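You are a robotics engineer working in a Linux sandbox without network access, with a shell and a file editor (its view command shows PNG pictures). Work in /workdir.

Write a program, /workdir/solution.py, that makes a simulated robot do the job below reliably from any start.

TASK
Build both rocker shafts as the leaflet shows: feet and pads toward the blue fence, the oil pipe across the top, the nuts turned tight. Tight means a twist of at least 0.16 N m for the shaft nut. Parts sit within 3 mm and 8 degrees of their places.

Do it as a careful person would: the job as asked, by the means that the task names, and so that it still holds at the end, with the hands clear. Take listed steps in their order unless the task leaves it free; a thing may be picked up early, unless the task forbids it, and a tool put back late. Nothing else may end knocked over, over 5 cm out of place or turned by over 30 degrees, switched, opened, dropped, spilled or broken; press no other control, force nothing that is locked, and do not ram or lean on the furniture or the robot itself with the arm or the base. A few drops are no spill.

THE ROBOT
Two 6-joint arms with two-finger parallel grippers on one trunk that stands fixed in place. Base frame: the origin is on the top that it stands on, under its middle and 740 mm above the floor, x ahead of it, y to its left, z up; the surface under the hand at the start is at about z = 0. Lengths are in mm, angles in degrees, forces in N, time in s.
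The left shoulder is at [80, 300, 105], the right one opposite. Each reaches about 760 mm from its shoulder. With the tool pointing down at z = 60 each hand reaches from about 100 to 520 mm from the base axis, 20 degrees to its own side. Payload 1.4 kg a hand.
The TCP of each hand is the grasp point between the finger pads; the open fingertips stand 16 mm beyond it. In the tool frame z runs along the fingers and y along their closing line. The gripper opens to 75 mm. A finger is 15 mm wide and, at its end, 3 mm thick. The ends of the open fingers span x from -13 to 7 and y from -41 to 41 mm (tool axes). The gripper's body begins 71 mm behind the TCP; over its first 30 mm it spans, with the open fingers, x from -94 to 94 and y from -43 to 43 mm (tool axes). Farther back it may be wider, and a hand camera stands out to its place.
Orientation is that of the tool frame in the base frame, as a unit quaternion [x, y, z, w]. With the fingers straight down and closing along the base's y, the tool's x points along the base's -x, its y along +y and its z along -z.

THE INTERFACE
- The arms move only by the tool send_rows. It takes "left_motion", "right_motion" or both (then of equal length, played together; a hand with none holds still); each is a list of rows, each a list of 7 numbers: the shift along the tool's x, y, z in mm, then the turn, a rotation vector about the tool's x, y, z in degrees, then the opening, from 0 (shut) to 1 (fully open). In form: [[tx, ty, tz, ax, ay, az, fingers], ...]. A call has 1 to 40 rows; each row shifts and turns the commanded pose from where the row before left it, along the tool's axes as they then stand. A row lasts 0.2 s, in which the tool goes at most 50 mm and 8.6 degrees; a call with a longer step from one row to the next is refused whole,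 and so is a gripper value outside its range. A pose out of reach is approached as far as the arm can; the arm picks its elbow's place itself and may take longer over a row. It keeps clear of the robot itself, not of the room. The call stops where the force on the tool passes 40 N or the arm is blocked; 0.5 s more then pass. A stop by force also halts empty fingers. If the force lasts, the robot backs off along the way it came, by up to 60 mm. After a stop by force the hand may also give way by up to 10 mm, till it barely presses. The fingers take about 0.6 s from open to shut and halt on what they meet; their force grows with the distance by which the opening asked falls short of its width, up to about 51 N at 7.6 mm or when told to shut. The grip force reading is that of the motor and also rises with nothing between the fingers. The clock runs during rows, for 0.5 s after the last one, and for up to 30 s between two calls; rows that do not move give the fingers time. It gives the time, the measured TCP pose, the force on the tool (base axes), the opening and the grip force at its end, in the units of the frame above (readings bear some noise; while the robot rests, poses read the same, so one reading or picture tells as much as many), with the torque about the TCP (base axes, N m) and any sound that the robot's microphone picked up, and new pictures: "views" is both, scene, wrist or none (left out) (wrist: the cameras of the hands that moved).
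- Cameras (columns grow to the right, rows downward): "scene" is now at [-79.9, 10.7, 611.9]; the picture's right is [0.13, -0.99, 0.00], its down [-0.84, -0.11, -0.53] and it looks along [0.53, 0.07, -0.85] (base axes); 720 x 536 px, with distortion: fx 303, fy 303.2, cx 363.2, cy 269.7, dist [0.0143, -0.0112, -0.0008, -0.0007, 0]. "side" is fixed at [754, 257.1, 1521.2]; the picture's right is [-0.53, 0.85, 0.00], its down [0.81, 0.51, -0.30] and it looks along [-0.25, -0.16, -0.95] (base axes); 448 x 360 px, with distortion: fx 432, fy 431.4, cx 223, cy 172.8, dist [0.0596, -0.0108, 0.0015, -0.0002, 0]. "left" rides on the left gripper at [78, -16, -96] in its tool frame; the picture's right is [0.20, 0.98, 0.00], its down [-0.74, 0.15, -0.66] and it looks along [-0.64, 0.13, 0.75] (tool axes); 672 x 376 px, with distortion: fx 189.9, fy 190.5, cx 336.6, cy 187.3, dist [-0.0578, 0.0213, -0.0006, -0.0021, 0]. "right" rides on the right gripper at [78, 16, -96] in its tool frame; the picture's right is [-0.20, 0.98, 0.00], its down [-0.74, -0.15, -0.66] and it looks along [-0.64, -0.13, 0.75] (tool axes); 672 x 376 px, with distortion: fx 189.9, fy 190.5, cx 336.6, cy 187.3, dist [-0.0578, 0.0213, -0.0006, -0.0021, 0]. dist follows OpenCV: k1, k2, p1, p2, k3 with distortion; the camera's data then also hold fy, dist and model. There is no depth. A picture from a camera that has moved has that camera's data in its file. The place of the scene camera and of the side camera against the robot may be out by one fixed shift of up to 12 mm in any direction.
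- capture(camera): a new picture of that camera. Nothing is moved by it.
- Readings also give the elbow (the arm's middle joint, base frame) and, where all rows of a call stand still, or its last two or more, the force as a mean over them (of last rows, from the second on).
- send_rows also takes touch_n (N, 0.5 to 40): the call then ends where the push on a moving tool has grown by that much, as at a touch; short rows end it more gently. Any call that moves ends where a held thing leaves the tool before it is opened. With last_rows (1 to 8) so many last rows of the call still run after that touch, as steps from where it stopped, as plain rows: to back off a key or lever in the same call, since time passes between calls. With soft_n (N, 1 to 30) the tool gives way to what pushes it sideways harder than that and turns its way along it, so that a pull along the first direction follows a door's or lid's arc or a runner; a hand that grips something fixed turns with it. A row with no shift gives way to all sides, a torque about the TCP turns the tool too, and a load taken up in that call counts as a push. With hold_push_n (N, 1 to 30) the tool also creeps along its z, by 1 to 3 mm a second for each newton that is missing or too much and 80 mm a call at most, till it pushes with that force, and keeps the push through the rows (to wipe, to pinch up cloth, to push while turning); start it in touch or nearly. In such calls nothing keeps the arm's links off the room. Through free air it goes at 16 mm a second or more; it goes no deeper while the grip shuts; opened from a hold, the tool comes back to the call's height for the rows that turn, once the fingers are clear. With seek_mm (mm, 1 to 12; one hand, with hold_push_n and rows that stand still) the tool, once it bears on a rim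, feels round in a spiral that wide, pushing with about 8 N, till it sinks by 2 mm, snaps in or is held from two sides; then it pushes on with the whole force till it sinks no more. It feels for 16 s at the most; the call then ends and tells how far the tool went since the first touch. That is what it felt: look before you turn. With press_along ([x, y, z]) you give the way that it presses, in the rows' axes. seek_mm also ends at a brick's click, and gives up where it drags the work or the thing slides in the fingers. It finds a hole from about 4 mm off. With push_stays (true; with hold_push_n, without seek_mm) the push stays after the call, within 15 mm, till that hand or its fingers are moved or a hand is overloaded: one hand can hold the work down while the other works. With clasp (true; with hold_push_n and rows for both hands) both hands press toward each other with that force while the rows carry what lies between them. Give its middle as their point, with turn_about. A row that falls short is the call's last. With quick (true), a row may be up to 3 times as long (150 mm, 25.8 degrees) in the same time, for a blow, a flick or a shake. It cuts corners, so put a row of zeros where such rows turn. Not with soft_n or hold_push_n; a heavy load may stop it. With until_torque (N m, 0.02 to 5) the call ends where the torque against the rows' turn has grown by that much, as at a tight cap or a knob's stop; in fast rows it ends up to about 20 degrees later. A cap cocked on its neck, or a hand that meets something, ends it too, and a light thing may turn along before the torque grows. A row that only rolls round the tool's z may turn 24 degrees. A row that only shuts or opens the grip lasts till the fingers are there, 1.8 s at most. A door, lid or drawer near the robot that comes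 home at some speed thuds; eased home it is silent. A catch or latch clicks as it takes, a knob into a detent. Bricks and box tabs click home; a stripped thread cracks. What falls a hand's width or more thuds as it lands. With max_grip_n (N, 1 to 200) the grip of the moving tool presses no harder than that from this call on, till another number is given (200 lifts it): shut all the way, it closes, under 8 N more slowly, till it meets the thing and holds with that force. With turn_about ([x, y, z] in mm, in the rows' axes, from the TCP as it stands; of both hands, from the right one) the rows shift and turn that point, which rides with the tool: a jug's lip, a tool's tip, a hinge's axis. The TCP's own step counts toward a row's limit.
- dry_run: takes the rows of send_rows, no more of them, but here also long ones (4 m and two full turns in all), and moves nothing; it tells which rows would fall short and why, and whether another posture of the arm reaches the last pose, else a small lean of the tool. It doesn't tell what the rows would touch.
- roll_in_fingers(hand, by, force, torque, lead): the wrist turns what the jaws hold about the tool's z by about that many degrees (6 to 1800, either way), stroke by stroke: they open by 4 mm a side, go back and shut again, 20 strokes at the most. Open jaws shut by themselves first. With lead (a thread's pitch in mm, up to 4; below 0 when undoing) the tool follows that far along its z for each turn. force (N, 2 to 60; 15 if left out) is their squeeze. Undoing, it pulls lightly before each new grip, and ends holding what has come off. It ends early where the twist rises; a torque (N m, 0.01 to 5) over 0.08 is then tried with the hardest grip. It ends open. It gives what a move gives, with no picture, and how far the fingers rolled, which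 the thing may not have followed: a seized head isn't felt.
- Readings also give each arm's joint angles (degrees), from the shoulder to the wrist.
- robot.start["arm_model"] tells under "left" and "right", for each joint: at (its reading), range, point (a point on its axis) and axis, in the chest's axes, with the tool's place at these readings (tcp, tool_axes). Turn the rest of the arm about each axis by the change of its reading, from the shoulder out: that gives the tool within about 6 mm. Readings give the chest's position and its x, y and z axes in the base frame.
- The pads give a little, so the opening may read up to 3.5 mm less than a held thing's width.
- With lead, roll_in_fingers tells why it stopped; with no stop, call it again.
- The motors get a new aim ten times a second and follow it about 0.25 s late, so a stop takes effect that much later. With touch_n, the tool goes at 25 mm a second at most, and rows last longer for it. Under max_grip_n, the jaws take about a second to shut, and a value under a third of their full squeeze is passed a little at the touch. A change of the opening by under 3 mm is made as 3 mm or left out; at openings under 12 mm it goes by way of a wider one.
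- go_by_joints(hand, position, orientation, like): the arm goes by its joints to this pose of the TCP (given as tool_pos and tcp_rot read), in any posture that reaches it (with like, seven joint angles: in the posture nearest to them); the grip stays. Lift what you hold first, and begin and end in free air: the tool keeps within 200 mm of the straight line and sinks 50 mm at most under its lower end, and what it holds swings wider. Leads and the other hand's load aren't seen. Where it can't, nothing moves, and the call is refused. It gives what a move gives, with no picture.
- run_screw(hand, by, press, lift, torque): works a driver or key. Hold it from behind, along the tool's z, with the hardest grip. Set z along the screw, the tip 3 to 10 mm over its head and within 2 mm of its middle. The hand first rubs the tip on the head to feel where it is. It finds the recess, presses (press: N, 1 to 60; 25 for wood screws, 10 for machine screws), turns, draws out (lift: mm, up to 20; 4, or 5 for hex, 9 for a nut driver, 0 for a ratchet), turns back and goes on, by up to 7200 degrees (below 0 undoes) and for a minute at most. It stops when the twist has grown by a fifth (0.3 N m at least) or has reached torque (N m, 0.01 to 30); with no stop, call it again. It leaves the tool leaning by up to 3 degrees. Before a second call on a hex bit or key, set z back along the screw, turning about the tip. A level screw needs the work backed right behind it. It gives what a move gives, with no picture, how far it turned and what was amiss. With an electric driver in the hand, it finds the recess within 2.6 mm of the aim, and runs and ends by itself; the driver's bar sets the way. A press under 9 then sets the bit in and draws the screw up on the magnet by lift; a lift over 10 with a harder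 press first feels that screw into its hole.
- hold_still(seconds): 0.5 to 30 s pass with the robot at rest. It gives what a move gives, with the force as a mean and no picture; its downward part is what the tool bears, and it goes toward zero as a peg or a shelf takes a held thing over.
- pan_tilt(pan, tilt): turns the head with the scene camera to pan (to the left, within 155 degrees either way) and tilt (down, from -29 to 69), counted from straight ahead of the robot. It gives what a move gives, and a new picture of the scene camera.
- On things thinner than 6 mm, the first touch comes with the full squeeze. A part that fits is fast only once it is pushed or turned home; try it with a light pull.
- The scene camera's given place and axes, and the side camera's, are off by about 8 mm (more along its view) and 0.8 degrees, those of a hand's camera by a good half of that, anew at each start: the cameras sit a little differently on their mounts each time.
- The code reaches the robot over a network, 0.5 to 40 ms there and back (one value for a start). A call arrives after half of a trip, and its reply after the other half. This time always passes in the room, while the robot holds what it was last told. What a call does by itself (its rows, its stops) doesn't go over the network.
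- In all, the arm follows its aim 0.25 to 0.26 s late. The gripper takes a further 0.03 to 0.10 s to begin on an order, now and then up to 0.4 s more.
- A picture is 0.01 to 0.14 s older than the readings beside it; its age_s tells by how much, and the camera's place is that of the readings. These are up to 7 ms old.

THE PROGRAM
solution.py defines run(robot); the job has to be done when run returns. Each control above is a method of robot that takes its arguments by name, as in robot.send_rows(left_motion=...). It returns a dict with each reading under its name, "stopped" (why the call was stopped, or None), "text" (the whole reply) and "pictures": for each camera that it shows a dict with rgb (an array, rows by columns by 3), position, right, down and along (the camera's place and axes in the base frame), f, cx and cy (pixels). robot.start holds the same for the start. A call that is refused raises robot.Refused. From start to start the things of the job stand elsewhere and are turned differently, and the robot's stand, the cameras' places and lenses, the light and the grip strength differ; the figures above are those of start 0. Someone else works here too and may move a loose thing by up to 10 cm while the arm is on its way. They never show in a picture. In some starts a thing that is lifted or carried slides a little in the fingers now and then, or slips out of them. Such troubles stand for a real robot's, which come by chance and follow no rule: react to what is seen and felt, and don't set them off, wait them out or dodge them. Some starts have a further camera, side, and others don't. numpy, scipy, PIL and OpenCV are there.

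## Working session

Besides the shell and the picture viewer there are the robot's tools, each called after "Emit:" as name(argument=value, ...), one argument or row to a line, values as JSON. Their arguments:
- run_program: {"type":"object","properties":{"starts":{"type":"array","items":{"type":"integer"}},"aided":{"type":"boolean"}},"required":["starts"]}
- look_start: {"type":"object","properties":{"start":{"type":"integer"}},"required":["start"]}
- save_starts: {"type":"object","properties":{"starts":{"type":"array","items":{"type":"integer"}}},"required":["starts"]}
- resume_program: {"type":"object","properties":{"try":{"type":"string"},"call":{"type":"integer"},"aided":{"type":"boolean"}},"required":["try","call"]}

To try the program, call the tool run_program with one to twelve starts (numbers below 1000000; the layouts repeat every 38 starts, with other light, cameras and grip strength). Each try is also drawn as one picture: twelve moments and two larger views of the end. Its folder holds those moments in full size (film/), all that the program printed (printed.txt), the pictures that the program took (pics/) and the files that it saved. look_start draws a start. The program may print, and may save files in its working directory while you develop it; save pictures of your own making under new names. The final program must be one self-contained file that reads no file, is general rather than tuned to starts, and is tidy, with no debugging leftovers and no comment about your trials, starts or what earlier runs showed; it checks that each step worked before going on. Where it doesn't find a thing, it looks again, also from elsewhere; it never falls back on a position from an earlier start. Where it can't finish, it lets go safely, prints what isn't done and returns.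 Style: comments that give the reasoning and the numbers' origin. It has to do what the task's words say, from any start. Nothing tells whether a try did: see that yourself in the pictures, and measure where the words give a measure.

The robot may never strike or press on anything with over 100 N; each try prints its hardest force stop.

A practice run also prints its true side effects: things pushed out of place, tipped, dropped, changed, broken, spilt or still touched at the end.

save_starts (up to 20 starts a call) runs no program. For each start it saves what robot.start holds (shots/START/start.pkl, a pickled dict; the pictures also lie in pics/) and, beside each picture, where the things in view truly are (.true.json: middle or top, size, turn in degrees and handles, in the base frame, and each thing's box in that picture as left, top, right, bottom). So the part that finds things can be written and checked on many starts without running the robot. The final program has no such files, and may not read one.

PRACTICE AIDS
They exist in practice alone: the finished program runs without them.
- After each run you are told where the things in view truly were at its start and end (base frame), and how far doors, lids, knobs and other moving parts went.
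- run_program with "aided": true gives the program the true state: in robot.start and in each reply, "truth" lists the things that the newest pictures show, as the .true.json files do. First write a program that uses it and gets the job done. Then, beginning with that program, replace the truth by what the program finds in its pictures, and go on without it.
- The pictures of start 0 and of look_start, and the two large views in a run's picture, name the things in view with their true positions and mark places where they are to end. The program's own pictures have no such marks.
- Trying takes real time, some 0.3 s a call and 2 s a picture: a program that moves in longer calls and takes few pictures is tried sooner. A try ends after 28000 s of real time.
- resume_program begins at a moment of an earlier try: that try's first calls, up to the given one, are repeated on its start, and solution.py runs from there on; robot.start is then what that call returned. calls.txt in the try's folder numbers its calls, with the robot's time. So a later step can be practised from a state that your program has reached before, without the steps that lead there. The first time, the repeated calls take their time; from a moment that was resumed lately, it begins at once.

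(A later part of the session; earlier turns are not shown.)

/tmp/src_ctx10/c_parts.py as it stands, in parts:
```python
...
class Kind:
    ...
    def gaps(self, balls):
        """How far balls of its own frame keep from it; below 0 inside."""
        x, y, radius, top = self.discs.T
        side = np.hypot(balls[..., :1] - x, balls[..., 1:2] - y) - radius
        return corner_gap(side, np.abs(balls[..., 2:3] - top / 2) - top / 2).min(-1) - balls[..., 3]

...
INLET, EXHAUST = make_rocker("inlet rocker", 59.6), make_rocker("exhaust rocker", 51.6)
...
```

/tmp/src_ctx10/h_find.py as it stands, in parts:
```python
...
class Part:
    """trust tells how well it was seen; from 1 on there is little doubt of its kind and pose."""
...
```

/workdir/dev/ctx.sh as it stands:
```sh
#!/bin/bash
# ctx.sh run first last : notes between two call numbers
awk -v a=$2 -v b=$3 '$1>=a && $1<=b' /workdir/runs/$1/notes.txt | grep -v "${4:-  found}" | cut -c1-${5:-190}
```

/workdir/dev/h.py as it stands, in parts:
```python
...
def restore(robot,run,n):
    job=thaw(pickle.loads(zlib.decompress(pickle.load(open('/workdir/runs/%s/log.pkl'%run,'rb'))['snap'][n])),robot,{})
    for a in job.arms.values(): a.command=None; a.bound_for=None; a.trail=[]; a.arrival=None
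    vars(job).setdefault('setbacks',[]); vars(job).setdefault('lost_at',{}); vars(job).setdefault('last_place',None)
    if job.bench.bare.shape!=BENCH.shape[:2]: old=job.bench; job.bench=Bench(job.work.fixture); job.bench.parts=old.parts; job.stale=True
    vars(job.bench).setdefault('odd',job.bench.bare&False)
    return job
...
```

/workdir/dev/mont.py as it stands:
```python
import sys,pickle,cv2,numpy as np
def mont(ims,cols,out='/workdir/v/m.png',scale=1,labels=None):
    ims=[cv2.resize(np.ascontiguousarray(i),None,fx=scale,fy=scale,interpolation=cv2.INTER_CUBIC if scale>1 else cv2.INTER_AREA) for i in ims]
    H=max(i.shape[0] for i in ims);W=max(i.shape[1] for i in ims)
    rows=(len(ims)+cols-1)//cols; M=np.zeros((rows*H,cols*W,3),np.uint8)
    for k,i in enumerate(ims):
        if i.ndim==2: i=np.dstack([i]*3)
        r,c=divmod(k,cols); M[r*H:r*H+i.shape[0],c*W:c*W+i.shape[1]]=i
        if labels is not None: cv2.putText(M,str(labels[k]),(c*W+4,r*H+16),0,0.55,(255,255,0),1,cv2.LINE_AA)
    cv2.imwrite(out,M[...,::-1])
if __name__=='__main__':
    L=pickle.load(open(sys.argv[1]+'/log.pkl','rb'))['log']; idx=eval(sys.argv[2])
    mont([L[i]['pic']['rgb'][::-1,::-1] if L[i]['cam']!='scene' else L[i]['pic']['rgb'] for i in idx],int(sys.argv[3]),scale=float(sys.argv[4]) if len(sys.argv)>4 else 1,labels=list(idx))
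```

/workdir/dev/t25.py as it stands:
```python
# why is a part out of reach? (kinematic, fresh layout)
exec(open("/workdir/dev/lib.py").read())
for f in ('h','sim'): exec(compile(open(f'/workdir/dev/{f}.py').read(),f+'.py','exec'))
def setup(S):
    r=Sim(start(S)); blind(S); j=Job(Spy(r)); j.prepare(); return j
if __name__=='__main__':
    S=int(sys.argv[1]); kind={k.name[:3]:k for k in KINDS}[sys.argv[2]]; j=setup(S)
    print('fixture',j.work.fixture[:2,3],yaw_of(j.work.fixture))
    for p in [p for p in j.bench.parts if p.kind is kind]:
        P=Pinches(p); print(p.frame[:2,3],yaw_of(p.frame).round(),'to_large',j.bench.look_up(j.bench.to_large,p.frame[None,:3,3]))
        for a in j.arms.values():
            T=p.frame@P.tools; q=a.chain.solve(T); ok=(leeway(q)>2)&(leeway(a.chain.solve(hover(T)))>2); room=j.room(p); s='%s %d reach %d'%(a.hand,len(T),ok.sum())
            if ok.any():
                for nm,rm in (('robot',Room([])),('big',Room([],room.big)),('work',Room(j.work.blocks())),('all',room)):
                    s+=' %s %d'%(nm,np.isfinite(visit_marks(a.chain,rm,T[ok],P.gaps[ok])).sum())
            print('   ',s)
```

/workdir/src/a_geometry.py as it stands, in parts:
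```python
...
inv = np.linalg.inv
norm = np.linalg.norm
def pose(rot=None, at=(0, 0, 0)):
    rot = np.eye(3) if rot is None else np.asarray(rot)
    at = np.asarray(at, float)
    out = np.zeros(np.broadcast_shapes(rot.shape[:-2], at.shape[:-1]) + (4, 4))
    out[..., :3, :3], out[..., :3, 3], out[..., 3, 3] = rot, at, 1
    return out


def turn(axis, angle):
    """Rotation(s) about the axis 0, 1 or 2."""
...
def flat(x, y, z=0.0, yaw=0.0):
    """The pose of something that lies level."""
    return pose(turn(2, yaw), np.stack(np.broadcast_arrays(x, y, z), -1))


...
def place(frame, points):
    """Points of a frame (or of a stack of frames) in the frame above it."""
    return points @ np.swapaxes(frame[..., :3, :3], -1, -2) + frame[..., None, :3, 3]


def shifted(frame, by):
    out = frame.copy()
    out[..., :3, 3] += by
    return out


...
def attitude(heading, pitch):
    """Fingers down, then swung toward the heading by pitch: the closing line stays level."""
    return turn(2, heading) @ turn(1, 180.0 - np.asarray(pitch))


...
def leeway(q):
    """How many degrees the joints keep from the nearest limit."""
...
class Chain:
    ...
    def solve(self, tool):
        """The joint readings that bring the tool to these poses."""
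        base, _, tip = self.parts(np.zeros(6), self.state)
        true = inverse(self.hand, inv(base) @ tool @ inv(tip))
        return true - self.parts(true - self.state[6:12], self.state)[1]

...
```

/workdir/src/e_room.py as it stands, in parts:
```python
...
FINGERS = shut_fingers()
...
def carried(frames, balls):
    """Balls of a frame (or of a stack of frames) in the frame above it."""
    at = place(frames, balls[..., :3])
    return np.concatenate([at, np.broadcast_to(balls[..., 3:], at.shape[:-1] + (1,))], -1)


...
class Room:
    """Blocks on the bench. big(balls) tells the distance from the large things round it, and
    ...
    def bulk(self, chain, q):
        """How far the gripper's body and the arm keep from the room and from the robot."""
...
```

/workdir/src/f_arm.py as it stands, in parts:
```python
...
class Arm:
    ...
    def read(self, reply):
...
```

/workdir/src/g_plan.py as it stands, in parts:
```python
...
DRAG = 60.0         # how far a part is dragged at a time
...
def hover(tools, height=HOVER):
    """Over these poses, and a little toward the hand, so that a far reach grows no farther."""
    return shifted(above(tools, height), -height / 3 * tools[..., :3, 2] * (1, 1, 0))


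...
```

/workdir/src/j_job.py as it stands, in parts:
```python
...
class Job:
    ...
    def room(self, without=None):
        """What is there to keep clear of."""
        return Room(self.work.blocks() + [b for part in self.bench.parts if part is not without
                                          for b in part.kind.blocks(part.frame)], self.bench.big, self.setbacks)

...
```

```bash
cd /workdir/dev; ./ctx.sh 033_start163 355 2000 "fixture" 220 | grep -E "examine|TROUBLE|plan|inl\(" | head -50; cat lib.py; ls ../runs/033_start163; cat t32.py
```

```text
 390 p106 TROUBLE no inlet rocker is in sight
 412 p113 examine inlet rocker [465. 445.   0.] 8.00
 416 p115 examine inlet rocker [512. 244.   0.] 8.00
 420 p117 examine inlet rocker [540. 340.   0.] 8.00
 424 p119 examine inlet rocker [653.3 376.7   0. ] 8.00
 428 p121 examine inlet rocker [367.8 352.2   0. ] 8.00
 431 p123 examine inlet rocker [446.8 367.4  11.7] 8.00
 435 p125 examine inlet rocker [418.6 339.   11.7] 8.00
 466 p141 examine inlet rocker [765.  593.3   0. ] 44.98 at [790.6 581.6  -0. ] lean 0.00 yaw -13.64 [6.9 0.  0.5]
 466 p141   found inl(790,581)0.84
 466 p141   found inl(790,581)0.82
 466 p141 plan inlet rocker [None]
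 466 p141 TROUBLE no inlet rocker can be reached
 488 p148 examine inlet rocker [781.4 588.6   0. ] 41.09 at [789.2 584.8   0. ] lean 0.00 yaw -13.03 [6.9 0.  0.2]
 488 p148   found nut(620,563)1.07 inl(789,585)0.86
 488 p148   found inl(790,581)0.89
 488 p148 plan inlet rocker [None]
 488 p148 TROUBLE no inlet rocker can be reached
 509 p155 examine inlet rocker [792.8 588.4   0. ] 42.74 at [789.6 585.2  -0. ] lean 0.00 yaw -13.25 [7.2 0.  0.8]
 509 p155   found inl(789,585)0.85
 509 p155   found inl(789,585)0.85
 509 p155 plan inlet rocker [None]
 509 p155 TROUBLE no inlet rocker can be reached
 530 p162 examine inlet rocker [793.8 590.    0. ] 41.56 at [789.7 585.3  -0. ] lean 0.00 yaw -13.12 [7.  0.  0.9]
 530 p162   found nut(620,563)0.96 inl(789,585)0.85
 530 p162   found nut(620,563)0.98 inl(789,585)0.86
 530 p162 plan inlet rocker [None]
 530 p162 TROUBLE no inlet rocker can be reached
 551 p169 examine inlet rocker [794.6 590.8   0. ] 44.09 at [791.2 583.9  -0. ] lean 0.00 yaw -13.53 [7.5 0.  0.9]
 551 p169   found nut(621,563)1.05 nut(649,379)0.97 inl(790,583)0.86
 551 p169   found nut(621,562)1.06 nut(649,379)0.98 inl(790,583)0.86
 551 p169 plan inlet rocker [None]
 551 p169 TROUBLE no inlet rocker can be reached
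 570 p176 examine inlet rocker [797.  590.4   0. ] 8.00
 574 p178 examine inlet rocker [750. 605.   0.] 34.09 at [790.1 584.   -0. ] lean 0.00 yaw -12.98 [7.3 0.  0.7]
 574 p178 plan inlet rocker [None]
 574 p178 TROUBLE no inlet rocker can be reached
 593 p185 examine inlet rocker [796.1 590.    0. ] 8.00
 598 p187 examine inlet rocker [750. 605.   0.] 36.42 at [792.  584.2  -0. ] lean 0.00 yaw -13.49 [6.9 0.  0. ]
 598 p187   found inl(790,584)0.86
 598 p187   found nut(622,560)0.88 inl(791,581)0.85
 598 p187 plan inlet rocker [None]
 598 p187 TROUBLE no inlet rocker can be reached
 619 p194 examine inlet rocker [795.2 588.4   0. ] 39.10 at [789.7 584.1  -0. ] lean 0.00 yaw -12.70 [7.2 0.  0.6]
 619 p194   found inl(789,583)0.88
 619 p194   found inl(789,583)0.89
 619 p194 plan inlet rocker [None]
 619 p194 TROUBLE no inlet rocker can be reached
 640 p201 examine inlet rocker [794.1 588.5   0. ] 37.56 at [789.7 585.4  -0. ] lean 0.00 yaw -13.14 [7. 0. 1.]
 640 p201   found inl(789,585)0.79
import glob,pickle,json,sys,time
for _f in sorted(glob.glob('/workdir/src/[a-y]_*.py')): exec(compile(open(_f).read(),_f,'exec'))
sys.path.insert(0,'/workdir/dev')
from mont import mont
from edge import draw
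np.set_printoptions(suppress=True,linewidth=170,precision=2)
def start(s): return pickle.load(open(f'/workdir/shots/{s}/start.pkl','rb'))
ALLT=pickle.load(open('/workdir/dev/allt.pkl','rb'))
class FakeRobot:
    Refused=Exception
    def __init__(s,start): s.start=start
def put(arm,pic,lag=None):
    """set an offline arm to the posture at which the picture was taken"""
    v=View(pic); m=inverse(arm.hand,v.frame@inv(nominal_mount(arm.hand))); arm.chain.moved(norm((m-arm.motors)*JOINT_TRAVEL)); arm.motors=m
    arm.play=BACKLASH*np.clip((lag-m)/0.5,-1,1) if lag is not None else 0*m; arm.q=m-arm.play
    v.cover_gripper(arm.mount,arm.gap); v.frame=arm.tool@arm.mount; return v

def unpack(l):
    if 'jpg' in l['pic'] and 'rgb' not in l['pic']: l['pic']['rgb']=cv2.imdecode(l['pic']['jpg'],1)
    return l
def logview(l):
    v=View(unpack(l)['pic'])
    if l['cam']!='scene': v.cover_gripper(l['mount'],l['gap'])
    if 'frame' in l: v.frame=l['frame']
    if 'mask' in l: v.mask=np.unpackbits(l['mask'])[:v.mask.size].reshape(v.mask.shape)
    return v
def note(*a,**k): pass
calls.txt
film
film.png
log.pkl
notes.txt
pics
printed.txt
solution.py
from t25 import *
S=int(sys.argv[1]); kind={k.name[:3]:k for k in KINDS}[sys.argv[2]]; j=setup(S)
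ps=[p for p in j.bench.parts if p.kind is kind]
if S==1: ps[1].frame=flat(129,344,0,float(sys.argv[3]))
for p in ps:
    for a in j.arms.values():
        t=time.time(); m,T,w=best_drag(a.chain,j.room(p),p)
        if np.isfinite(m):
            W=p.frame@T; print(p.frame[:2,3],a.hand,'mark %.1f'%m,'tip',place(T,FINGERS[:4,:3]).mean(0),'z row',W[2,:3],'way',w,'fall %.1f'%(lowest(W,FINGERS[FINGERS[:,2]==1])-lowest(W,FINGERS[:4])),'q',a.chain.solve(W),'%.1fs'%(time.time()-t))
        else: print(p.frame[:2,3],a.hand,'none')
```

```bash
cd /workdir; cat src/h_find.py
```

```text
# ----------------------------------------------------------------------------
# Finding the loose parts. The bench is green, and so are the parts' sides, which mirror it; but
# their top faces are grey, black or brass, so these stand out in red against green.
# ----------------------------------------------------------------------------
FOUND = 0.5     # the share of a shape's edges that a picture shows where the thing is there
CLOSE_SEARCH = ((1.5, 1000, 1.0),)
CLOSE_WIDTHS = (1.5, 1.2, 0.9, 0.7, 0.6, 0.6)
LIKELY = 0.8    # the trust that the head camera's pictures give to true parts, and seldom to anything else
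EXAMINED = 2.0  # the trust in a part for which all the ways in which it could lie have been tried
CELL = 2.0      # mm; the bench is searched in a view from straight above, with cells of this size
MAP_STEP = 10.0
BOX_TOP = 105.0     # the boxes on the bench are about 80 mm high
BENCH = np.stack(np.meshgrid(np.arange(-250, 951, MAP_STEP), np.arange(-1100, 1101, MAP_STEP), [0.0]), -1)[:, :, 0]
WORK_AREA = 650.0   # parts are sought within an arm's length of the fixture


class Part:
    """trust tells how well it was seen; from 1 on there is little doubt of its kind and pose."""

    def __init__(self, kind, frame, trust=0.0):
        self.kind, self.frame, self.trust = kind, frame, trust

    def outline(self):
        """Its discs: x, y and radius."""
        return np.array(self.kind.blocks(self.frame))[:, [0, 1, 6]]

    def overlaps(self, other):
        a, b = self.outline()[:, None], other.outline()
        return (norm(a[..., :2] - b[:, :2], axis=2) < a[..., 2] + b[:, 2] - 5).any()


def templates(kind):
    """For each yaw: weights that add up the top face and take off a band round it.

    The band counts more than the face, so that the edge of a large grey thing scores nothing.
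    """
    reach = np.ceil(((norm(kind.discs[:, :2], axis=1) + kind.discs[:, 2]).max() + 6) / CELL) * CELL
    steps = np.arange(-reach, reach + 0.1, CELL)
    grid = np.stack(np.meshgrid(steps, steps, [kind.height - 3.0]), -1).reshape(-1, 3)
    out = {}
    for yaw in np.arange(0, kind.period or 1, 4 if kind is PIPE else 10):
        points = grid @ turn(2, yaw)
        outside = np.min([(points @ planes[:, :3].T - planes[:, 3])[:, :-2].max(1)
                          for planes in kind.shape.solids], 0)
        face = (outside < -0.3) & (np.min([norm(points[:, :2] - (x, 0), axis=1) - r
                                           for x, r in kind.bores], 0) > 0.3)
        band = (outside > 1.2) & (outside < 5.5)
        out[yaw] = (face / face.sum() - 1.25 * band / band.sum()).reshape(len(steps), -1).astype(np.float32)
    return out


TEMPLATES = {kind: templates(kind) for kind in KINDS}


def against_bench(view):
    """A picture's brightness and redness over those of the bench."""
    green = (view.tones[..., 1] < -0.2) & (view.tones[..., 2] < 0.05) & (view.mask == 0)
    level = np.median(view.tones[green], 0) if green.any() else np.zeros(3)
    return view.tones - level.astype(np.float32)


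def pixel_size(eye, focal, points):
    """How many mm a pixel covers on level faces at these points, the slant taken in."""
    far = norm(points - eye, axis=-1)
    return far / focal * np.sqrt(far / np.maximum(eye[..., 2] - points[..., 2], 1))


def colour_doubt(part, view, tones, shown=True):
    """By how much the colours speak against a part. The bounds are those of some 700 sightings."""
    kind = part.kind
    pixels = view.project(place(part.frame, kind.face))
    shown = view.shows(pixels) & shown
    if shown.sum() < 4:
        return 0.25
    bright, _, blue = np.median(sample(tones, pixels[shown]), 0)
    doubt = 4 * max(0, blue + 0.1 if kind in (WASHER, PIPE) else -0.02 - blue)       # brass or steel
    low, high = {PEDESTAL: (-0.1, 1), INLET: (-0.2, 1), EXHAUST: (-2, -0.3), SLEEVE: (-2, 0),
                 NUT: (-0.4, 1)}.get(kind, (-2, 1))
    if kind is WASHER and part.trust < EXAMINED and part.frame[2, 3] < SEAT_Z:    # the blue of the rack shows through it
        hole = view.project(place(part.frame, np.c_[circle(0, 0, 4), np.full(16, 2)]))
        doubt += 0.3 * ((np.median(sample(tones, hole)[:, 2]) > 0.03) != (part.frame[2, 3] > RACK_Z / 2))
    return doubt + 0.7 * max(0, low - bright, bright - high)


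def judge(view, tones, kind, frame, contrast):
    """Fit a part's edges from about this pose, and tell how far it can be trusted."""
    camera = inv(view.frame) @ frame
    fit = Fit(view, kind.shape, lambda x: camera @ flat(x[..., 0], x[..., 1], 0, x[..., 2]),
              [2.5, 2.5, 6 if kind.period else 1e-3]).refine((1.5, 1.0, 0.7, 0.6))
    part = Part(kind, frame @ flat(*fit.x[:2], 0, fit.x[2]))
    # What is seen with its surroundings cut off may be a piece of something larger.
    around = np.vstack([np.c_[circle(x, y, radius + 6, 8), np.full(8, top)] for x, y, radius, top in kind.discs])
    whole = view.shows(view.project(place(part.frame, around))).mean()
    blur = pixel_size(view.frame[:3, 3], view.focal[0], frame[:3, 3])
    match = fit.support + 0.5 * contrast - colour_doubt(part, view, tones) - (1 - whole)
    part.features = (match, contrast, fit.support, colour_doubt(part, view, tones), whole, blur)
    if fit.support > FOUND and match > 0.7:
        # Coarse pictures flatter a fit, and a small ring also fits the hub of a large part.
        part.trust = (match + 0.3 - 0.2 * max(blur, 1.2) + 0.08 * (len(kind.discs) > 1)
                      + 0.25 * (kind is PIPE))
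    return part


def find_parts(view, coarsest):
    """The parts that a picture shows at a pixel size up to coarsest."""
    tones = against_bench(view)
    grey, brass = (np.clip((tones[..., 1] - low) / span, 0, 1) for low, span in ((0.08, 0.26), (0.2, 0.35)))
    eye = view.frame[:3, 3]
    near = BENCH[view.shows(view.project(BENCH)) & (pixel_size(eye, view.focal[0], BENCH) < coarsest)]
    if not len(near):
        return []
    xs, ys = (np.arange(near[:, k].min() - 60, near[:, k].max() + 60, CELL) for k in (0, 1))
    found = []
    for kind, z in [(kind, 0) for kind in KINDS] + [(WASHER, RACK_Z)]:
        grid = np.stack(np.meshgrid(xs, ys, [z + kind.height - 1.0]), -1)[:, :, 0]
        pixels = view.project(grid)
        shown = view.shows(pixels)
        above = np.where(shown, sample(brass if kind in (WASHER, PIPE) else grey, pixels), 0.2)
        scores = np.array([cv2.filter2D(above.astype(np.float32), -1, t) for t in TEMPLATES[kind].values()])
        best = scores.max(0) * (shown & (pixel_size(eye, view.focal[0], grid) < coarsest))
        peaks = np.argwhere((best > 0.27) & (best == cv2.dilate(best, np.ones((9, 9)))))
        for i, j in sorted(map(tuple, peaks), key=lambda at: -best[at])[:24]:
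            frame = flat(xs[j], ys[i], z, list(TEMPLATES[kind])[scores[:, i, j].argmax()])
            if colour_doubt(Part(kind, frame), view, tones) < 0.45:
                # Seen from afar, a rocker's two ends look much alike.
                found += [judge(view, tones, kind, frame @ flat(0, 0, 0, yaw), best[i, j])
                          for yaw in {INLET: (0, 180), EXHAUST: (0, 180), NUT: (0, 30)}.get(kind, (0,))]
    return without_doubles([part for part in found if part.trust > 0])


def fit_loosely(view, kind, frame, spread, blockers=()):
    """A fit that shifts a part and turns it about its centre, in the base's axes."""
    centre = pose(at=place(frame, kind.centre[None])[0])
    before, after = inv(view.frame) @ centre, inv(centre) @ frame
    return Fit(view, kind.shape, lambda x: before @ nudge(x) @ after, spread,
               [(shape, inv(frame) @ at) for shape, at in blockers])


def fit_twice(views, kind, frame, blockers, propped=False):
    """Fit a part to two views: the evidence, the lesser support and the pose. A propped part
    lies on something or leans against it."""
    covariance, fits = np.diag(np.square([2.0, 2, 2, 10, 10, 5] if propped else [2, 2, 0.5, 0.7, 0.7, 5])), []
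    ray = frame[:3, 3] - views[0].frame[:3, 3]
    covariance[:3, :3] += propped * np.outer(ray, ray) * 0.06 ** 2
    for view in (*views, views[0]):
        fit = fit_loosely(view, kind, frame, covariance, blockers)
        if len(fits) < 2:
            fit.search(((2, 1000, 1.0), (1.2, 500, 0.4)))
        fits.append(fit.refine(CLOSE_WIDTHS))
        # The arm's place is known to about 0.7 mm and 0.3 degrees in each view.
        frame, covariance = view.frame @ fit.frame_of(fit.x), fit.covariance() + np.diag([0.5] * 3 + [0.1] * 3)
    return sum(fit.evidence() for fit in fits[1:]), min(fit.support for fit in fits[1:]), frame


def guesses(view, kind, spot):
    """The likeliest poses of a part that rests in any way near the spot."""
    spread = 12 + kind.radius / 5
    fits = [fit_loosely(view, kind, flat(*spot, yaw) @ rest, [spread, spread, 0.3, 0.3, 0.3, 8])
            .search(((3, int(8 * spread ** 2), 1.0), (1.5, 500, 0.3))).refine(CLOSE_WIDTHS[:3])
            for rest in kind.rests for yaw in range(0, 360, 15)]
    kept = []
    for fit in sorted(fits, key=Fit.evidence, reverse=True):
        frame = view.frame @ fit.frame_of(fit.x)
        # Poses count as different where some of one's inner points lie outside the other.
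        if all((kind.gaps(carried(inv(other) @ frame, kind.balls)) + kind.balls[:, 3]).max() > 0 for other in kept):
            kept.append(frame)
    return kept[:8]


def find_fallen(views, kind, spots, work):
    """From two close views: the evidence for a part that lies in any way at one of the spots, and
    that part or None."""
    best, blockers, tones = (8.0, None), work.blockers(), [against_bench(view) for view in views]
    inner = np.vstack([kind.balls[:, :3], kind.centre]) @ np.eye(3, 4)      # these can't be inside the fixture
    for spot, order in product(spots, (views, views[::-1])):
        for guess, propped in product(guesses(order[0], kind, spot), (False, True)):
            evidence, support, frame = fit_twice(order, kind, guess, blockers, propped)
            low = lowest(frame, kind.balls)
            if lean_of(frame) < 4:
                frame = flat(*frame[:2, 3], frame[2, 3] * (low > 4), yaw_of(frame))
            part = Part(kind, frame, EXAMINED)
            # A looser fit always meets more edges, so it has to be plainly better.
            evidence -= propped * (0.15 * abs(evidence) + 2)
            if (evidence > best[0] and support > 0.45 and -3 < low < SEAT_Z
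                    and block_gaps(work.blocks(), carried(frame, inner)).min() > -2
                    and min(colour_doubt(part, *seen) for seen in zip(views, tones)) < 0.35):
                best, part.features = (evidence, part), (support, propped, min(colour_doubt(part, *seen) for seen in zip(views, tones)))
    return best


def without_doubles(parts):
    kept = []
    for part in sorted(parts, key=lambda part: -part.trust):
        if not any(part.overlaps(other) for other in kept):
            kept.append(part)
    return kept


class Bench:
    """The loose parts, and maps of the bench: what is bare, what stands on it, where something odd
    lies that is no known part, and (unseen) the chance that the pictures would have missed a part."""

    def __init__(self, fixture):
        self.parts = []
        self.unseen = np.ones(BENCH.shape[:2], np.float32)
        self.bare, self.taken, self.card, self.odd = np.zeros((4,) + self.unseen.shape, bool)
        self.behind = place(inv(fixture), BENCH)[..., 1] > PLATE[3] + 30
        self.middle = fixture[:3, 3]
        self.to_large = self.to_tall = np.full(self.unseen.shape, 999, np.float32)

    def count(self, kind, trust=LIKELY):
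        return sum(part.kind is kind and part.trust >= trust for part in self.parts)

    def take_in(self, view, coarsest):
        """Bring the parts and the maps up to date with a picture in which all else is masked."""
        eye = view.frame[:3, 3]
        found = [part for part in find_parts(view, coarsest) if self.has_room(part.frame[:3, 3])]
        note("  found", *["%s(%d,%d)%.2f" % (p.kind.name[:3], *p.frame[:2, 3], p.trust) for p in found], parts=(view, found))
        for part in self.parts:     # what should show and doesn't, loses trust
            points = place(part.frame, part.kind.balls[:, :3])
            if (lean_of(part.frame) < 1 and view.shows(view.project(points)).all()
                    and pixel_size(eye, view.focal[0], points).max() < 0.8 * coarsest
                    and not any(new.kind is part.kind and new.overlaps(part) for new in found)):
                part.trust -= 0.35
        self.parts = without_doubles(found + [part for part in self.parts if part.trust > 0.3])
        blur = pixel_size(eye, view.focal[0], BENCH)
        pixels = view.project(BENCH + (0, 0, 10))
        shown = view.shows(pixels) & (blur < coarsest)
        inside = cv2.erode(shown.astype(np.uint8), np.ones((5, 5))) > 0
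        self.unseen *= np.where(inside, np.clip(0.1 * blur ** 1.5, 0.1, 0.8), 1)
        _, red, blue = np.moveaxis(sample(cv2.blur(against_bench(view), (3, 3)), pixels), -1, 0)
        rest = view.without([b for part in self.parts + found if part.trust >= 1 for b in part.kind.blocks(part.frame)])
        self.odd = np.where(shown, (red > 0.22) & rest.shows(pixels), self.odd)

    def stray(self, blocks, near, reach, radius):
        """The middle of an odd patch of about this radius within reach of near, or None. The blocks
        are accounted for."""
        cells = BENCH[self.odd & self.has_room(BENCH) & (self.to_large > 30) & (BENCH[..., 0] > 20)
                      & (norm(BENCH - near, axis=2) < reach)]
        cells = cells[block_gaps(blocks, np.c_[cells, 0 * cells[:, 0]]) > 0]
        if not len(cells):
            return None
        close = norm(cells[:, None] - cells, axis=2) < radius + 10
        spot = cells[np.argmax(np.minimum(close.sum(1), 4) / (150 + norm(cells - near, axis=1)))]
        for _ in range(4):
            spot = cells[norm(cells - spot, axis=1) < radius + 10].mean(0)
        return spot

    def map_things(self, view):
        """Note from a head camera picture what is bare and where large things stand (the leaflet,
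        boxes, the back rail). With no depth, all that they hide counts as theirs."""
        pixels = view.project(BENCH)
        _, red, blue = np.moveaxis(sample(cv2.blur(against_bench(view), (3, 3)), pixels), -1, 0)
        shown = view.shows(pixels)
        self.bare |= shown & (red < 0.15) & (np.abs(blue) < 0.12)
        self.taken |= shown & (red > 0.24)
        self.card |= shown & (red > 0.6) & (blue < -0.12)

        def wider_than(cells, count):
            return cv2.morphologyEx(cells.astype(np.uint8), cv2.MORPH_OPEN, np.ones((count, count)))

        large = wider_than(self.taken & ~self.bare & self.behind, 5)
        # What the arms hide between two large things counts as large, too.
        large = wider_than(1 - wider_than(1 - large, 21) > self.bare, 5)
        # The cardboard boxes are low; the widening takes in their labels.
        tall = wider_than(large > cv2.dilate(wider_than(self.card, 3), np.ones((9, 9))), 5)
        self.to_large, self.to_tall = (MAP_STEP * (cv2.distanceTransform(1 - cells, cv2.DIST_L2, 5) - 0.5)
                                       for cells in (large, tall))

    def look_up(self, chart, points):
        return sample(chart, (points[..., :2] - BENCH[0, 0, :2]) / MAP_STEP)

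    def has_room(self, points):
        return (self.look_up(self.to_large, points) > 0) & (norm(points - self.middle, axis=-1) < WORK_AREA)

    def big(self, balls):
        """How far these balls keep from the large things."""
        return np.minimum(np.maximum(self.look_up(self.to_large, balls), balls[..., 2] - BOX_TOP),
                          self.look_up(self.to_tall, balls)) - balls[..., 3]

    def is_bare(self, balls):
        bare = cv2.medianBlur(self.bare.astype(np.uint8), 3)
        return MAP_STEP * self.look_up(cv2.distanceTransform(bare, cv2.DIST_L2, 5), balls) > balls[..., 3] + 10


def lookouts(arm, room, points, sizes, weights, blockers, clearance=28):
    """Clear postures from which the arm's camera shows these balls, and how well it shows each.

    The arm's present posture is the first of them.
    """
    draw = np.random.default_rng(int(arm.q.sum() * 100) % 1000)
    count = 20000
    around = points[draw.choice(len(points), count, p=weights / weights.sum())]
    q = arm.chain.solve(pose(attitude(draw.uniform(-180, 180, count), draw.uniform(0, 50, count)),
                             around + draw.uniform((-220, -220, 20), (220, 220, 230), (count, 3))))
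    ahead = np.abs(q[:, 0] * SIDE[arm.hand] - 8) < 96       # neither behind the mast nor behind the robot
    q = np.vstack([arm.q, q[ahead & (leeway(q) > 5)][:3000]])
    cameras = arm.chain.tool(q) @ arm.mount
    seen = place(inv(cameras), points)
    margin = sample(cv2.distanceTransform(1 - arm.sample_view.mask, cv2.DIST_L2, 3), arm.sample_view.pixels(seen))
    focal = arm.sample_view.focal[0]
    blur = pixel_size(cameras[:, None, :3, 3], focal, points)
    # Near the picture's rim things are drawn larger, by their depth rather than their distance.
    quality = (seen[..., 2] > 70) * (margin * seen[..., 2] > sizes * focal) * np.clip(2.4 - blur, 0, 1.5)
    best = np.argsort(-(quality @ weights)[1:])[:500] + 1
    best = np.r_[0, best[room.clearance(arm.chain, q[best], finger_balls(FULL_GAP)) > clearance][:120]]
    for k in best:
        shown = quality[k] > 0
        quality[k, shown] *= in_sight(cameras[k, :3, 3], points[shown], blockers)
    return q[best], quality[best]
```

```bash
cd /workdir/dev; export OMP_NUM_THREADS=1; cat > t37.py <<'EOF'
from lib import *
exec(compile(open('h.py').read(),'h.py','exec'))
j=restore(None,'033_start163',362)
p=Part(INLET,flat(790,584,0,-13.2),2.0); room=j.room(); a=j.arms['left']; chain=a.chain
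print('chain',chain.state)
kind,draw=p.kind,np.random.default_rng(0); count=600000
balls = carried(p.frame, kind.balls); middle = balls[:, :3].mean(0)
print(kind.discs, kind.bores)
hooks = [(x, y, z + size, 7, 15) for x, y, z, size in balls if z > middle[2] - 0.1]
hooks += [(*(p.frame @ (x, 0, kind.height, 1))[:3], 0, bore - 5) for x, bore in kind.bores] * len(hooks)
edges, headings = draw.choice(hooks, count), draw.uniform(0, 360, count)
ahead = turn(2, headings)[..., 0]
tips = edges[:, :3] + ahead * draw.uniform(edges[:, 3:4], edges[:, 4:]) + (0, 0, 6)
pitch=draw.uniform(0,80,count)
rots = attitude(headings, pitch) @ turn(2, draw.uniform(0, 360, count))
tools, ways = pose(rots, tips - rots @ FINGERS[:4, :3].mean(0)), -DRAG * ahead
q=chain.solve(tools); lw=leeway(q)
k=np.flatnonzero((norm(tips[:, None, :2] - balls[:, :2], axis=2) - balls[:, 3]).min(1) > 2.5)
for lim in (2,0,-4,-8,-11.5):
    kk=k[lw[k]>lim]; print(lim,len(kk),pitch[kk].min() if len(kk) else '')
    if not len(kk): continue
    kk=kk[:20000]
    b=room.bulk(chain,q[kk]); b0=Room([]).bulk(chain,chain.solve(shifted(tools[kk],(0,0,-6)))); t=room.tips(chain,tools[kk],FINGERS,bench=False)
    g=kind.gaps(carried(inv(p.frame) @ tools[kk], FINGERS)).min(1)
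    hv=leeway(chain.solve(hover(tools[kk])))
    print('  bulk',(b>5).sum(),'b0',(b0>5).sum(),'tips',(t>1.5).sum(),'g',(g>0).sum(),'hover',(hv>lim).sum(),'all',((b>5)&(b0>5)&(t>1.5)&(g>0)).sum(),((b>5)&(b0>5)&(t>1.5)&(g>0)&(hv>lim)).sum())
    ok=kk[(b>5)&(b0>5)&(t>1.5)&(g>0)]
    for i in ok[np.argsort(pitch[ok])][:4]: print('   ',pitch[i],headings[i],place(inv(p.frame),tips[i:i+1])[0],q[i])
EOF
python t37.py; cat ../src/c_parts.py | sed -n 1,187p
```

```text
chain [ 0.9  1.8  1.6 -0.2 -1.1 -0.   0.   0.6  0.1 -2.4  0.  -2.3 -0.   0.  -0.   0.8  2.3  0.  -0.  -0.2  0.1 -0.3 -0.4  1.2 -0.2 -0.1 -0.1]
[[  0.    0.   17.   16. ]
 [-22.    0.    9.5  15. ]
 [-34.    0.    8.   15. ]
 [-51.6   5.5   9.5  15. ]
 [ 22.    0.    9.   15. ]
 [ 36.    0.    8.   16. ]
 [ 36.  -12.    7.   15. ]
 [ 36.   15.    5.   13. ]] [(0, 10.3)]
2 559 56.764595366917334
  bulk 77 b0 54 tips 559 g 525 hover 510 all 52 50
    56.764595366917334 29.850923735645885 [-40.3  11.   21. ] [  25.8   77.8   29.1   17.9   -3.8 -111.1]
    56.99859380821433 37.20109333805563 [-47.9  18.6  21. ] [  24.7   75.3   34.2   15.5  -10.9 -115.6]
    59.16828132855454 35.815513584732564 [-48.9  17.   21. ] [  25.2   73.3   39.6    9.8   -9.5 -109. ]
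    59.85485903253054 36.1185576364786 [-38.3  14.6  21. ] [  24.5   78.3   28.5   15.2  -10.4 -100. ]
0 668 56.764595366917334
  bulk 82 b0 57 tips 668 g 608 hover 620 all 55 53
    56.764595366917334 29.850923735645885 [-40.3  11.   21. ] [  25.8   77.8   29.1   17.9   -3.8 -111.1]
    56.99859380821433 37.20109333805563 [-47.9  18.6  21. ] [  24.7   75.3   34.2   15.5  -10.9 -115.6]
    59.16828132855454 35.815513584732564 [-48.9  17.   21. ] [  25.2   73.3   39.6    9.8   -9.5 -109. ]
    59.85485903253054 36.1185576364786 [-38.3  14.6  21. ] [  24.5   78.3   28.5   15.2  -10.4 -100. ]
-4 914 56.764595366917334
  bulk 102 b0 68 tips 914 g 785 hover 865 all 62 62
    56.764595366917334 29.850923735645885 [-40.3  11.   21. ] [  25.8   77.8   29.1   17.9   -3.8 -111.1]
    56.99859380821433 37.20109333805563 [-47.9  18.6  21. ] [  24.7   75.3   34.2   15.5  -10.9 -115.6]
    59.16828132855454 35.815513584732564 [-48.9  17.   21. ] [  25.2   73.3   39.6    9.8   -9.5 -109. ]
    59.77216415080882 33.18913158563815 [-38.   11.8  21. ] [ 25.2  79.9  24.3  17.7  -7.3 -91.9]
-8 1131 54.13069426390791
  bulk 111 b0 73 tips 1131 g 903 hover 1060 all 66 66
    55.39376892165166 33.494821055832006 [-41.4  16.1  21. ] [  25.2   82.    19.4   24.9   -7.3 -114.7]
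    56.764595366917334 29.850923735645885 [-40.3  11.   21. ] [  25.8   77.8   29.1   17.9   -3.8 -111.1]
    56.99859380821433 37.20109333805563 [-47.9  18.6  21. ] [  24.7   75.3   34.2   15.5  -10.9 -115.6]
    58.71442993415037 26.873492791476696 [-41.8  19.2  21. ] [  27.5   83.4   18.4   20.9    0.1 -101.6]
-11.5 1266 54.13069426390791
  bulk 118 b0 77 tips 1265 g 953 hover 1210 all 69 69
    55.39376892165166 33.494821055832006 [-41.4  16.1  21. ] [  25.2   82.    19.4   24.9   -7.3 -114.7]
    56.764595366917334 29.850923735645885 [-40.3  11.   21. ] [  25.8   77.8   29.1   17.9   -3.8 -111.1]
    56.99859380821433 37.20109333805563 [-47.9  18.6  21. ] [  24.7   75.3   34.2   15.5  -10.9 -115.6]
    58.459035876698024 32.30268063706034 [-46.7  16.   21. ] [ 26.3  82.9  16.3  23.9  -5.5 -85.7]


# ----------------------------------------------------------------------------
# The parts, measured from hand camera pictures. A part's origin is the middle of its bore's lower
# end (the pipe's: midway between its eyes), and in its place it has the fixture's axes.
# ----------------------------------------------------------------------------
PITCHES = (*range(5, 50, 5), 48)    # beyond that the camera would touch the bench


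class Hold:
    """A way to hold a part; tool is the tool's pose in the part's frame."""

    def __init__(self, x, y, toe, heading, off, pitch, width):
        heading = heading + off
        self.pitch, self.width, self.toe, self.middle = pitch, width, toe, np.array([x, y, toe + 6, 1])
        self.awkward = 0.1 * abs(off)
        rot = attitude(heading, pitch)
        # The fingers' lowest corner lies so far behind (x, y) that the pads are centred on it.
        corner = np.array([x, y, toe]) - (8 - 0.22 * pitch) * turn(2, heading)[:, 0]
        self.tool = pose(rot, corner - rot @ (FINGER_FACE, 0, FINGER_Z[0]))

    def rolled(self, angle, z):
        """The same hold on a round bar that runs along x at the height z, turned about it."""
        hold, swing = copy(self), pose(at=(0, 0, z)) @ pose(turn(0, angle)) @ pose(at=(0, 0, -z))
        hold.tool, hold.middle = swing @ self.tool, swing @ self.middle
        hold.pitch, hold.awkward = 180 - lean_of(hold.tool), 0.15 * abs(angle)
        return hold

    def at(self, frames):
        """The tool's poses for a part that lies at frames; the fingertips stay over the bench."""
        tools = frames @ self.tool
        tools[..., 2, 3] += np.maximum(0, -self.toe - frames[..., 2, 3])
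        return tools


class Kind:
    """period: the turn after which it looks the same (0 for round parts).

    discs (x, y, radius, top) cover it from above. A grip is (x, y, heading, play, width): the
    fingers close across the heading, which may be off by play before they touch the part elsewhere.
    toe is the fingertips' height over the part's underside. pinches (x, y, z, heading, roll, width)
    are all the lines along which fingers could close on it, if only to shift it on the bench.
    downs are its directions that may point down after a fall, unless it looks upright again.
    """

    def __init__(self, name, height, period, toe, discs, grips, pinches, downs):
        self.name, self.height, self.period = name, height, period
        self.middle = max(height / 2, toe + 5)
        self.turns = np.arange(0, 360, period or 15)
        self.holds = [Hold(x, y, toe, heading, off, pitch, width) for x, y, heading, play, width in grips
                      for off in np.unique(np.linspace(-play, play, 5)) for pitch in PITCHES]
        self.discs, self.pinches, self.shape = np.array(discs, float), np.array(pinches, float), Shape()
        self.bores, self.face = [], np.zeros((0, 3))    # face: points on its top, to read its colour at
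        self.balls = np.array([(x + u, y + v, z, size) for x, y, radius, top in self.discs
                               for size in [min(4, top / 2)] for z in {size, top - size}
                               for u, v in circle(0, 0, radius - size, 8 if radius > 9 else 1 + 3 * (radius > 5))])
        self.centre = (self.balls[:, :3].min(0) + self.balls[:, :3].max(0)) / 2
        self.radius = (norm(self.balls[:, :3] - self.centre, axis=1) + self.balls[:, 3]).max()
        self.rests = []         # its poses with the centre over the origin
        for down in [(0, 0, -1), *downs]:
            rest = pose(Rotation.align_vectors([(0, 0, -1)], [down])[0].as_matrix()) @ pose(at=-self.centre)
            self.rests.append(shifted(rest, (0, 0, -lowest(rest, self.balls))))

    def blocks(self, frame):
        """Posts that cover it, however it lies."""
        x, y, radius, top = self.discs.T
        cos, sin = abs(frame[2, 2]), norm(frame[2, :2])
        return [post(u, v, r + sin * h, w + cos * h + sin * r)
                for (u, v, w), r, h in zip(place(frame, np.c_[x, y, top / 2]), radius, top / 2)]

    def gaps(self, balls):
        """How far balls of its own frame keep from it; below 0 inside."""
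        x, y, radius, top = self.discs.T
        side = np.hypot(balls[..., :1] - x, balls[..., 1:2] - y) - radius
        return corner_gap(side, np.abs(balls[..., 2:3] - top / 2) - top / 2).min(-1) - balls[..., 3]

    def ring(self, x, outer, bore, low, high, arcs=((0, 360),)):
        for start, end in arcs:
            self.shape.arc(x, 0, high, outer, (end - start) // 15, start, end)
            self.shape.arc(x, 0, low, outer, (end - start) // 24, start, end)
        for z in (low, high):
            self.shape.arc(x, 0, z, bore, 16)
        self.shape.rod((x, 0, low), (x, 0, high), outer + 0.25, int((high - low) / 4) + 1)
        self.shape.prism(circle(x, 0, outer, 24), low, high)
        self.bores.append((x, bore))
        self.face = np.vstack([self.face, np.c_[circle(x, 0, 0.4 * bore + 0.6 * outer), np.full(16, high)]])

    def wall(self, a, b, low, high, count):
        self.shape.line((*a, high), (*b, high), count)
        self.shape.line((*a, low), (*b, low), (count + 1) // 2)


def make_round(name, outer, height, toe):
    kind = Kind(name, height, 0, toe, [(0, 0, outer, height)], [(0, 0, 0, 0, 2 * outer)],
                [(0, 0, height / 2, 0, 0, 2 * outer)], [(0, 1, 0)])
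    kind.ring(0, outer - 0.15, 10.3, 0.3, height - 0.3)
    return kind


def make_pedestal():
    kind = Kind("pedestal", 22, 360, 5,
                [(0, 0, 17, 22), (-9, 20, 9, 22), (9, 20, 9, 22), (0, 20, 9, 22),
                 (-19, 25.4, 4, 22), (19, 25.4, 4, 22)],
                [(0, 0, 90, 10, 34), (0, 0, 270, 12, 34), (0, 6, 0, 0, 46.4), (0, 6, 180, 0, 46.4)],
                [(0, 0, 11, 90, 0, 34), (0, 6, 11, 0, 0, 46.4)], [(0, 1, 0), (1, -0.25, 0)])
    kind.ring(0, 16.75, 10.45, 0.2, 21.9, ((135, 405),))
    kind.shape.prism([(-22.9, 21.7), (22.9, 21.7), (22.9, 29.4), (-22.9, 29.4)], 0, 21.9)
    kind.shape.prism([(-12.9, 12), (12.9, 12), (17.1, 21.7), (-17.1, 21.7)], 0, 21.9)
    kind.wall((-22.9, 29.4), (22.9, 29.4), 0, 21.9, 12)
    for s in (-1, 1):
        outline = [(s * 12.9, 12), (s * 17.1, 21.7), (s * 22.9, 21.7), (s * 22.9, 29.4)]
        for a, b in zip(outline, outline[1:]):
            kind.wall(a, b, 0, 21.9, 2)
        for corner in outline[2:]:
            kind.shape.line((*corner, 0), (*corner, 21.9), 3)
    return kind


def make_rocker(name, length):
    pad = 8 - length
    kind = Kind(name, 16, 360, 3.5,
                [(0, 0, 17, 16), (-22, 0, 9.5, 15), (-34, 0, 8, 15), (pad, 5.5, 9.5, 15), (22, 0, 9, 15),
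                 (36, 0, 8, 16), (36, -12, 7, 15), (36, 15, 5, 13)],
                [(0, 0, 0, 25, 34), (0, 0, 180, 25, 34)],
                [(0, 0, 8, heading, 0, 34) for heading in (-20, 0, 20)]
                + [(-34, 0, 8, 0, 0, 15), (pad, 5.5, 8, 0, 0, 17.5), (22, 0, 8, 0, 0, 17),
                   (-22, 0, 8, 0, 90, 13), (0, 0, 8, 0, 90, 16)], [(0, 0, 1), (0, 1, 0), (-0.1, -1, 0)])
    kind.ring(0, 16.7, 10.3, 0.3, 15.7, ((42, 138), (222, 318)))
    shape = kind.shape
    shape.prism([(-length, -3.6), (-12, -10.5), (-12, 10.5), (-length, 3.6)], 1.5, 14.2)
    shape.prism([(12, -10.7), (29, -6.8), (29, 6.8), (12, 10.7)], 1.5, 14.2)
    shape.prism(circle(pad, 6.2, 7.9), 1.5, 14.2)
    shape.prism([(29, -7), (43, -7), (43, 7), (29, 7)], 1.5, 14.2)
    kind.face = np.array([(x, y, 14.2) for x in np.linspace(pad, 26, 12) for y in (-2, 2) if abs(x) > 17])
    kind.wall((-length, -3.6), (-13, -10.4), 1.5, 14.2, 12)
    kind.wall((-13, 10.4), (pad + 9, 6.2), 1.5, 14.2, 8)
    kind.wall((-length, -3.6), (-length, 6.2), 1.5, 14.2, 2)
    for z in (1.5, 14.2):
        shape.arc(pad, 6.2, z, 7.9, 8, 0, 180)
    shape.line((-length, -3.6, 1.5), (-length, -3.6, 14.2), 3)
    for s in (-1, 1):
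        kind.wall((13, s * 10.5), (26, s * 7.4), 1.5, 14.2, 4)
    shape.rod((36, -5, 8), (36, 6, 8), 6.8, 3)      # the adjuster's boss, and its screw
    shape.rod((36, 8, 8), (36, 17, 8), 3.9, 3)
    for y in (-18, 20.3):
        shape.line((34, y, 8), (38, y, 8), 2)
    return kind


def make_pipe():
    kind = Kind("pipe", 8, 180, 10,
                [(s * x, 0, r, top) for s in (-1, 1) for x, r, top in (
                    (65, 14, 8), (47, 5, 8), (38, 5, 9), (29, 5, 17), (20, 5, 24), (12, 5, 24), (4, 5, 24))],
                [(0, 0, 0, 0, 8)],
                [(x, 0, z, 0, roll, 8) for x, z in ((0, 19.5), (42, 4)) for roll in range(0, 180, 20)]
                + [(65, 0, 4, heading, 0, 27.5) for heading in (-40, -20, 0, 20, 40)], [(0, 0.81, 0.59)])
    # Straight ahead of an arm, the wrist can only bring the pipe to the studs leaning toward the fence.
    kind.holds += [hold.rolled(angle, 19.5) for hold in kind.holds[1:7] for angle in (-30, -15, 15, 30)]
    kind.shape.rod((-19, 0, 19.5), (19, 0, 19.5), 4, 10)
    for s in (-1, 1):
        kind.ring(s * 65, 13.6, 6.65, 0.3, 7.7)
        kind.shape.prism([(s * 44 + u, v) for u, v in ((-9, -3), (9, -3), (9, 3), (-9, 3))], 1, 6)
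        kind.shape.rod((s * 50, 0, 4), (s * 37, 0, 4), 4, 3)
        kind.shape.rod((s * 33, 0, 6.2), (s * 23, 0, 17.3), 4, 3)
    return kind


def make_nut():
    kind = Kind("nut", 15, 60, 4, [(0, 0, 11.5, 15)], [(0, 0, 0, 0, 19)], [(0, 0, 8, 0, 0, 19), (0, 0, 8, 30, 0, 22)],
                [(0, 1, 0.12), (0, 0, 1)])
    corners = circle(0, 0, 10.9, 6)
    kind.shape.prism(corners, 0, 15)
    kind.bores, kind.face = [(0, 5.55)], np.c_[circle(0, 0, 7.8), np.full(16, 15)]
    for z in (0, 15):
        kind.shape.arc(0, 0, z, 5.55, 12)
    kind.shape.arc(0, 0, 0.6, 11.2, 14)             # the flange
    for a, b in zip(corners, np.roll(corners, 1, 0)):
        kind.shape.line((*a, 15), (*b, 15), 4)
        kind.shape.line((*a, 2), (*a, 15), 2)
    return kind


PEDESTAL, PIPE, NUT = make_pedestal(), make_pipe(), make_nut()
INLET, EXHAUST = make_rocker("inlet rocker", 59.6), make_rocker("exhaust rocker", 51.6)
WASHER, SLEEVE = make_round("washer", 16, 4, -4), make_round("sleeve", 14, 24, 6)
KINDS = (PEDESTAL, INLET, EXHAUST, WASHER, SLEEVE, PIPE, NUT)
RACK_Z = 12.0       # the washers lie on the ridges of a rack
```

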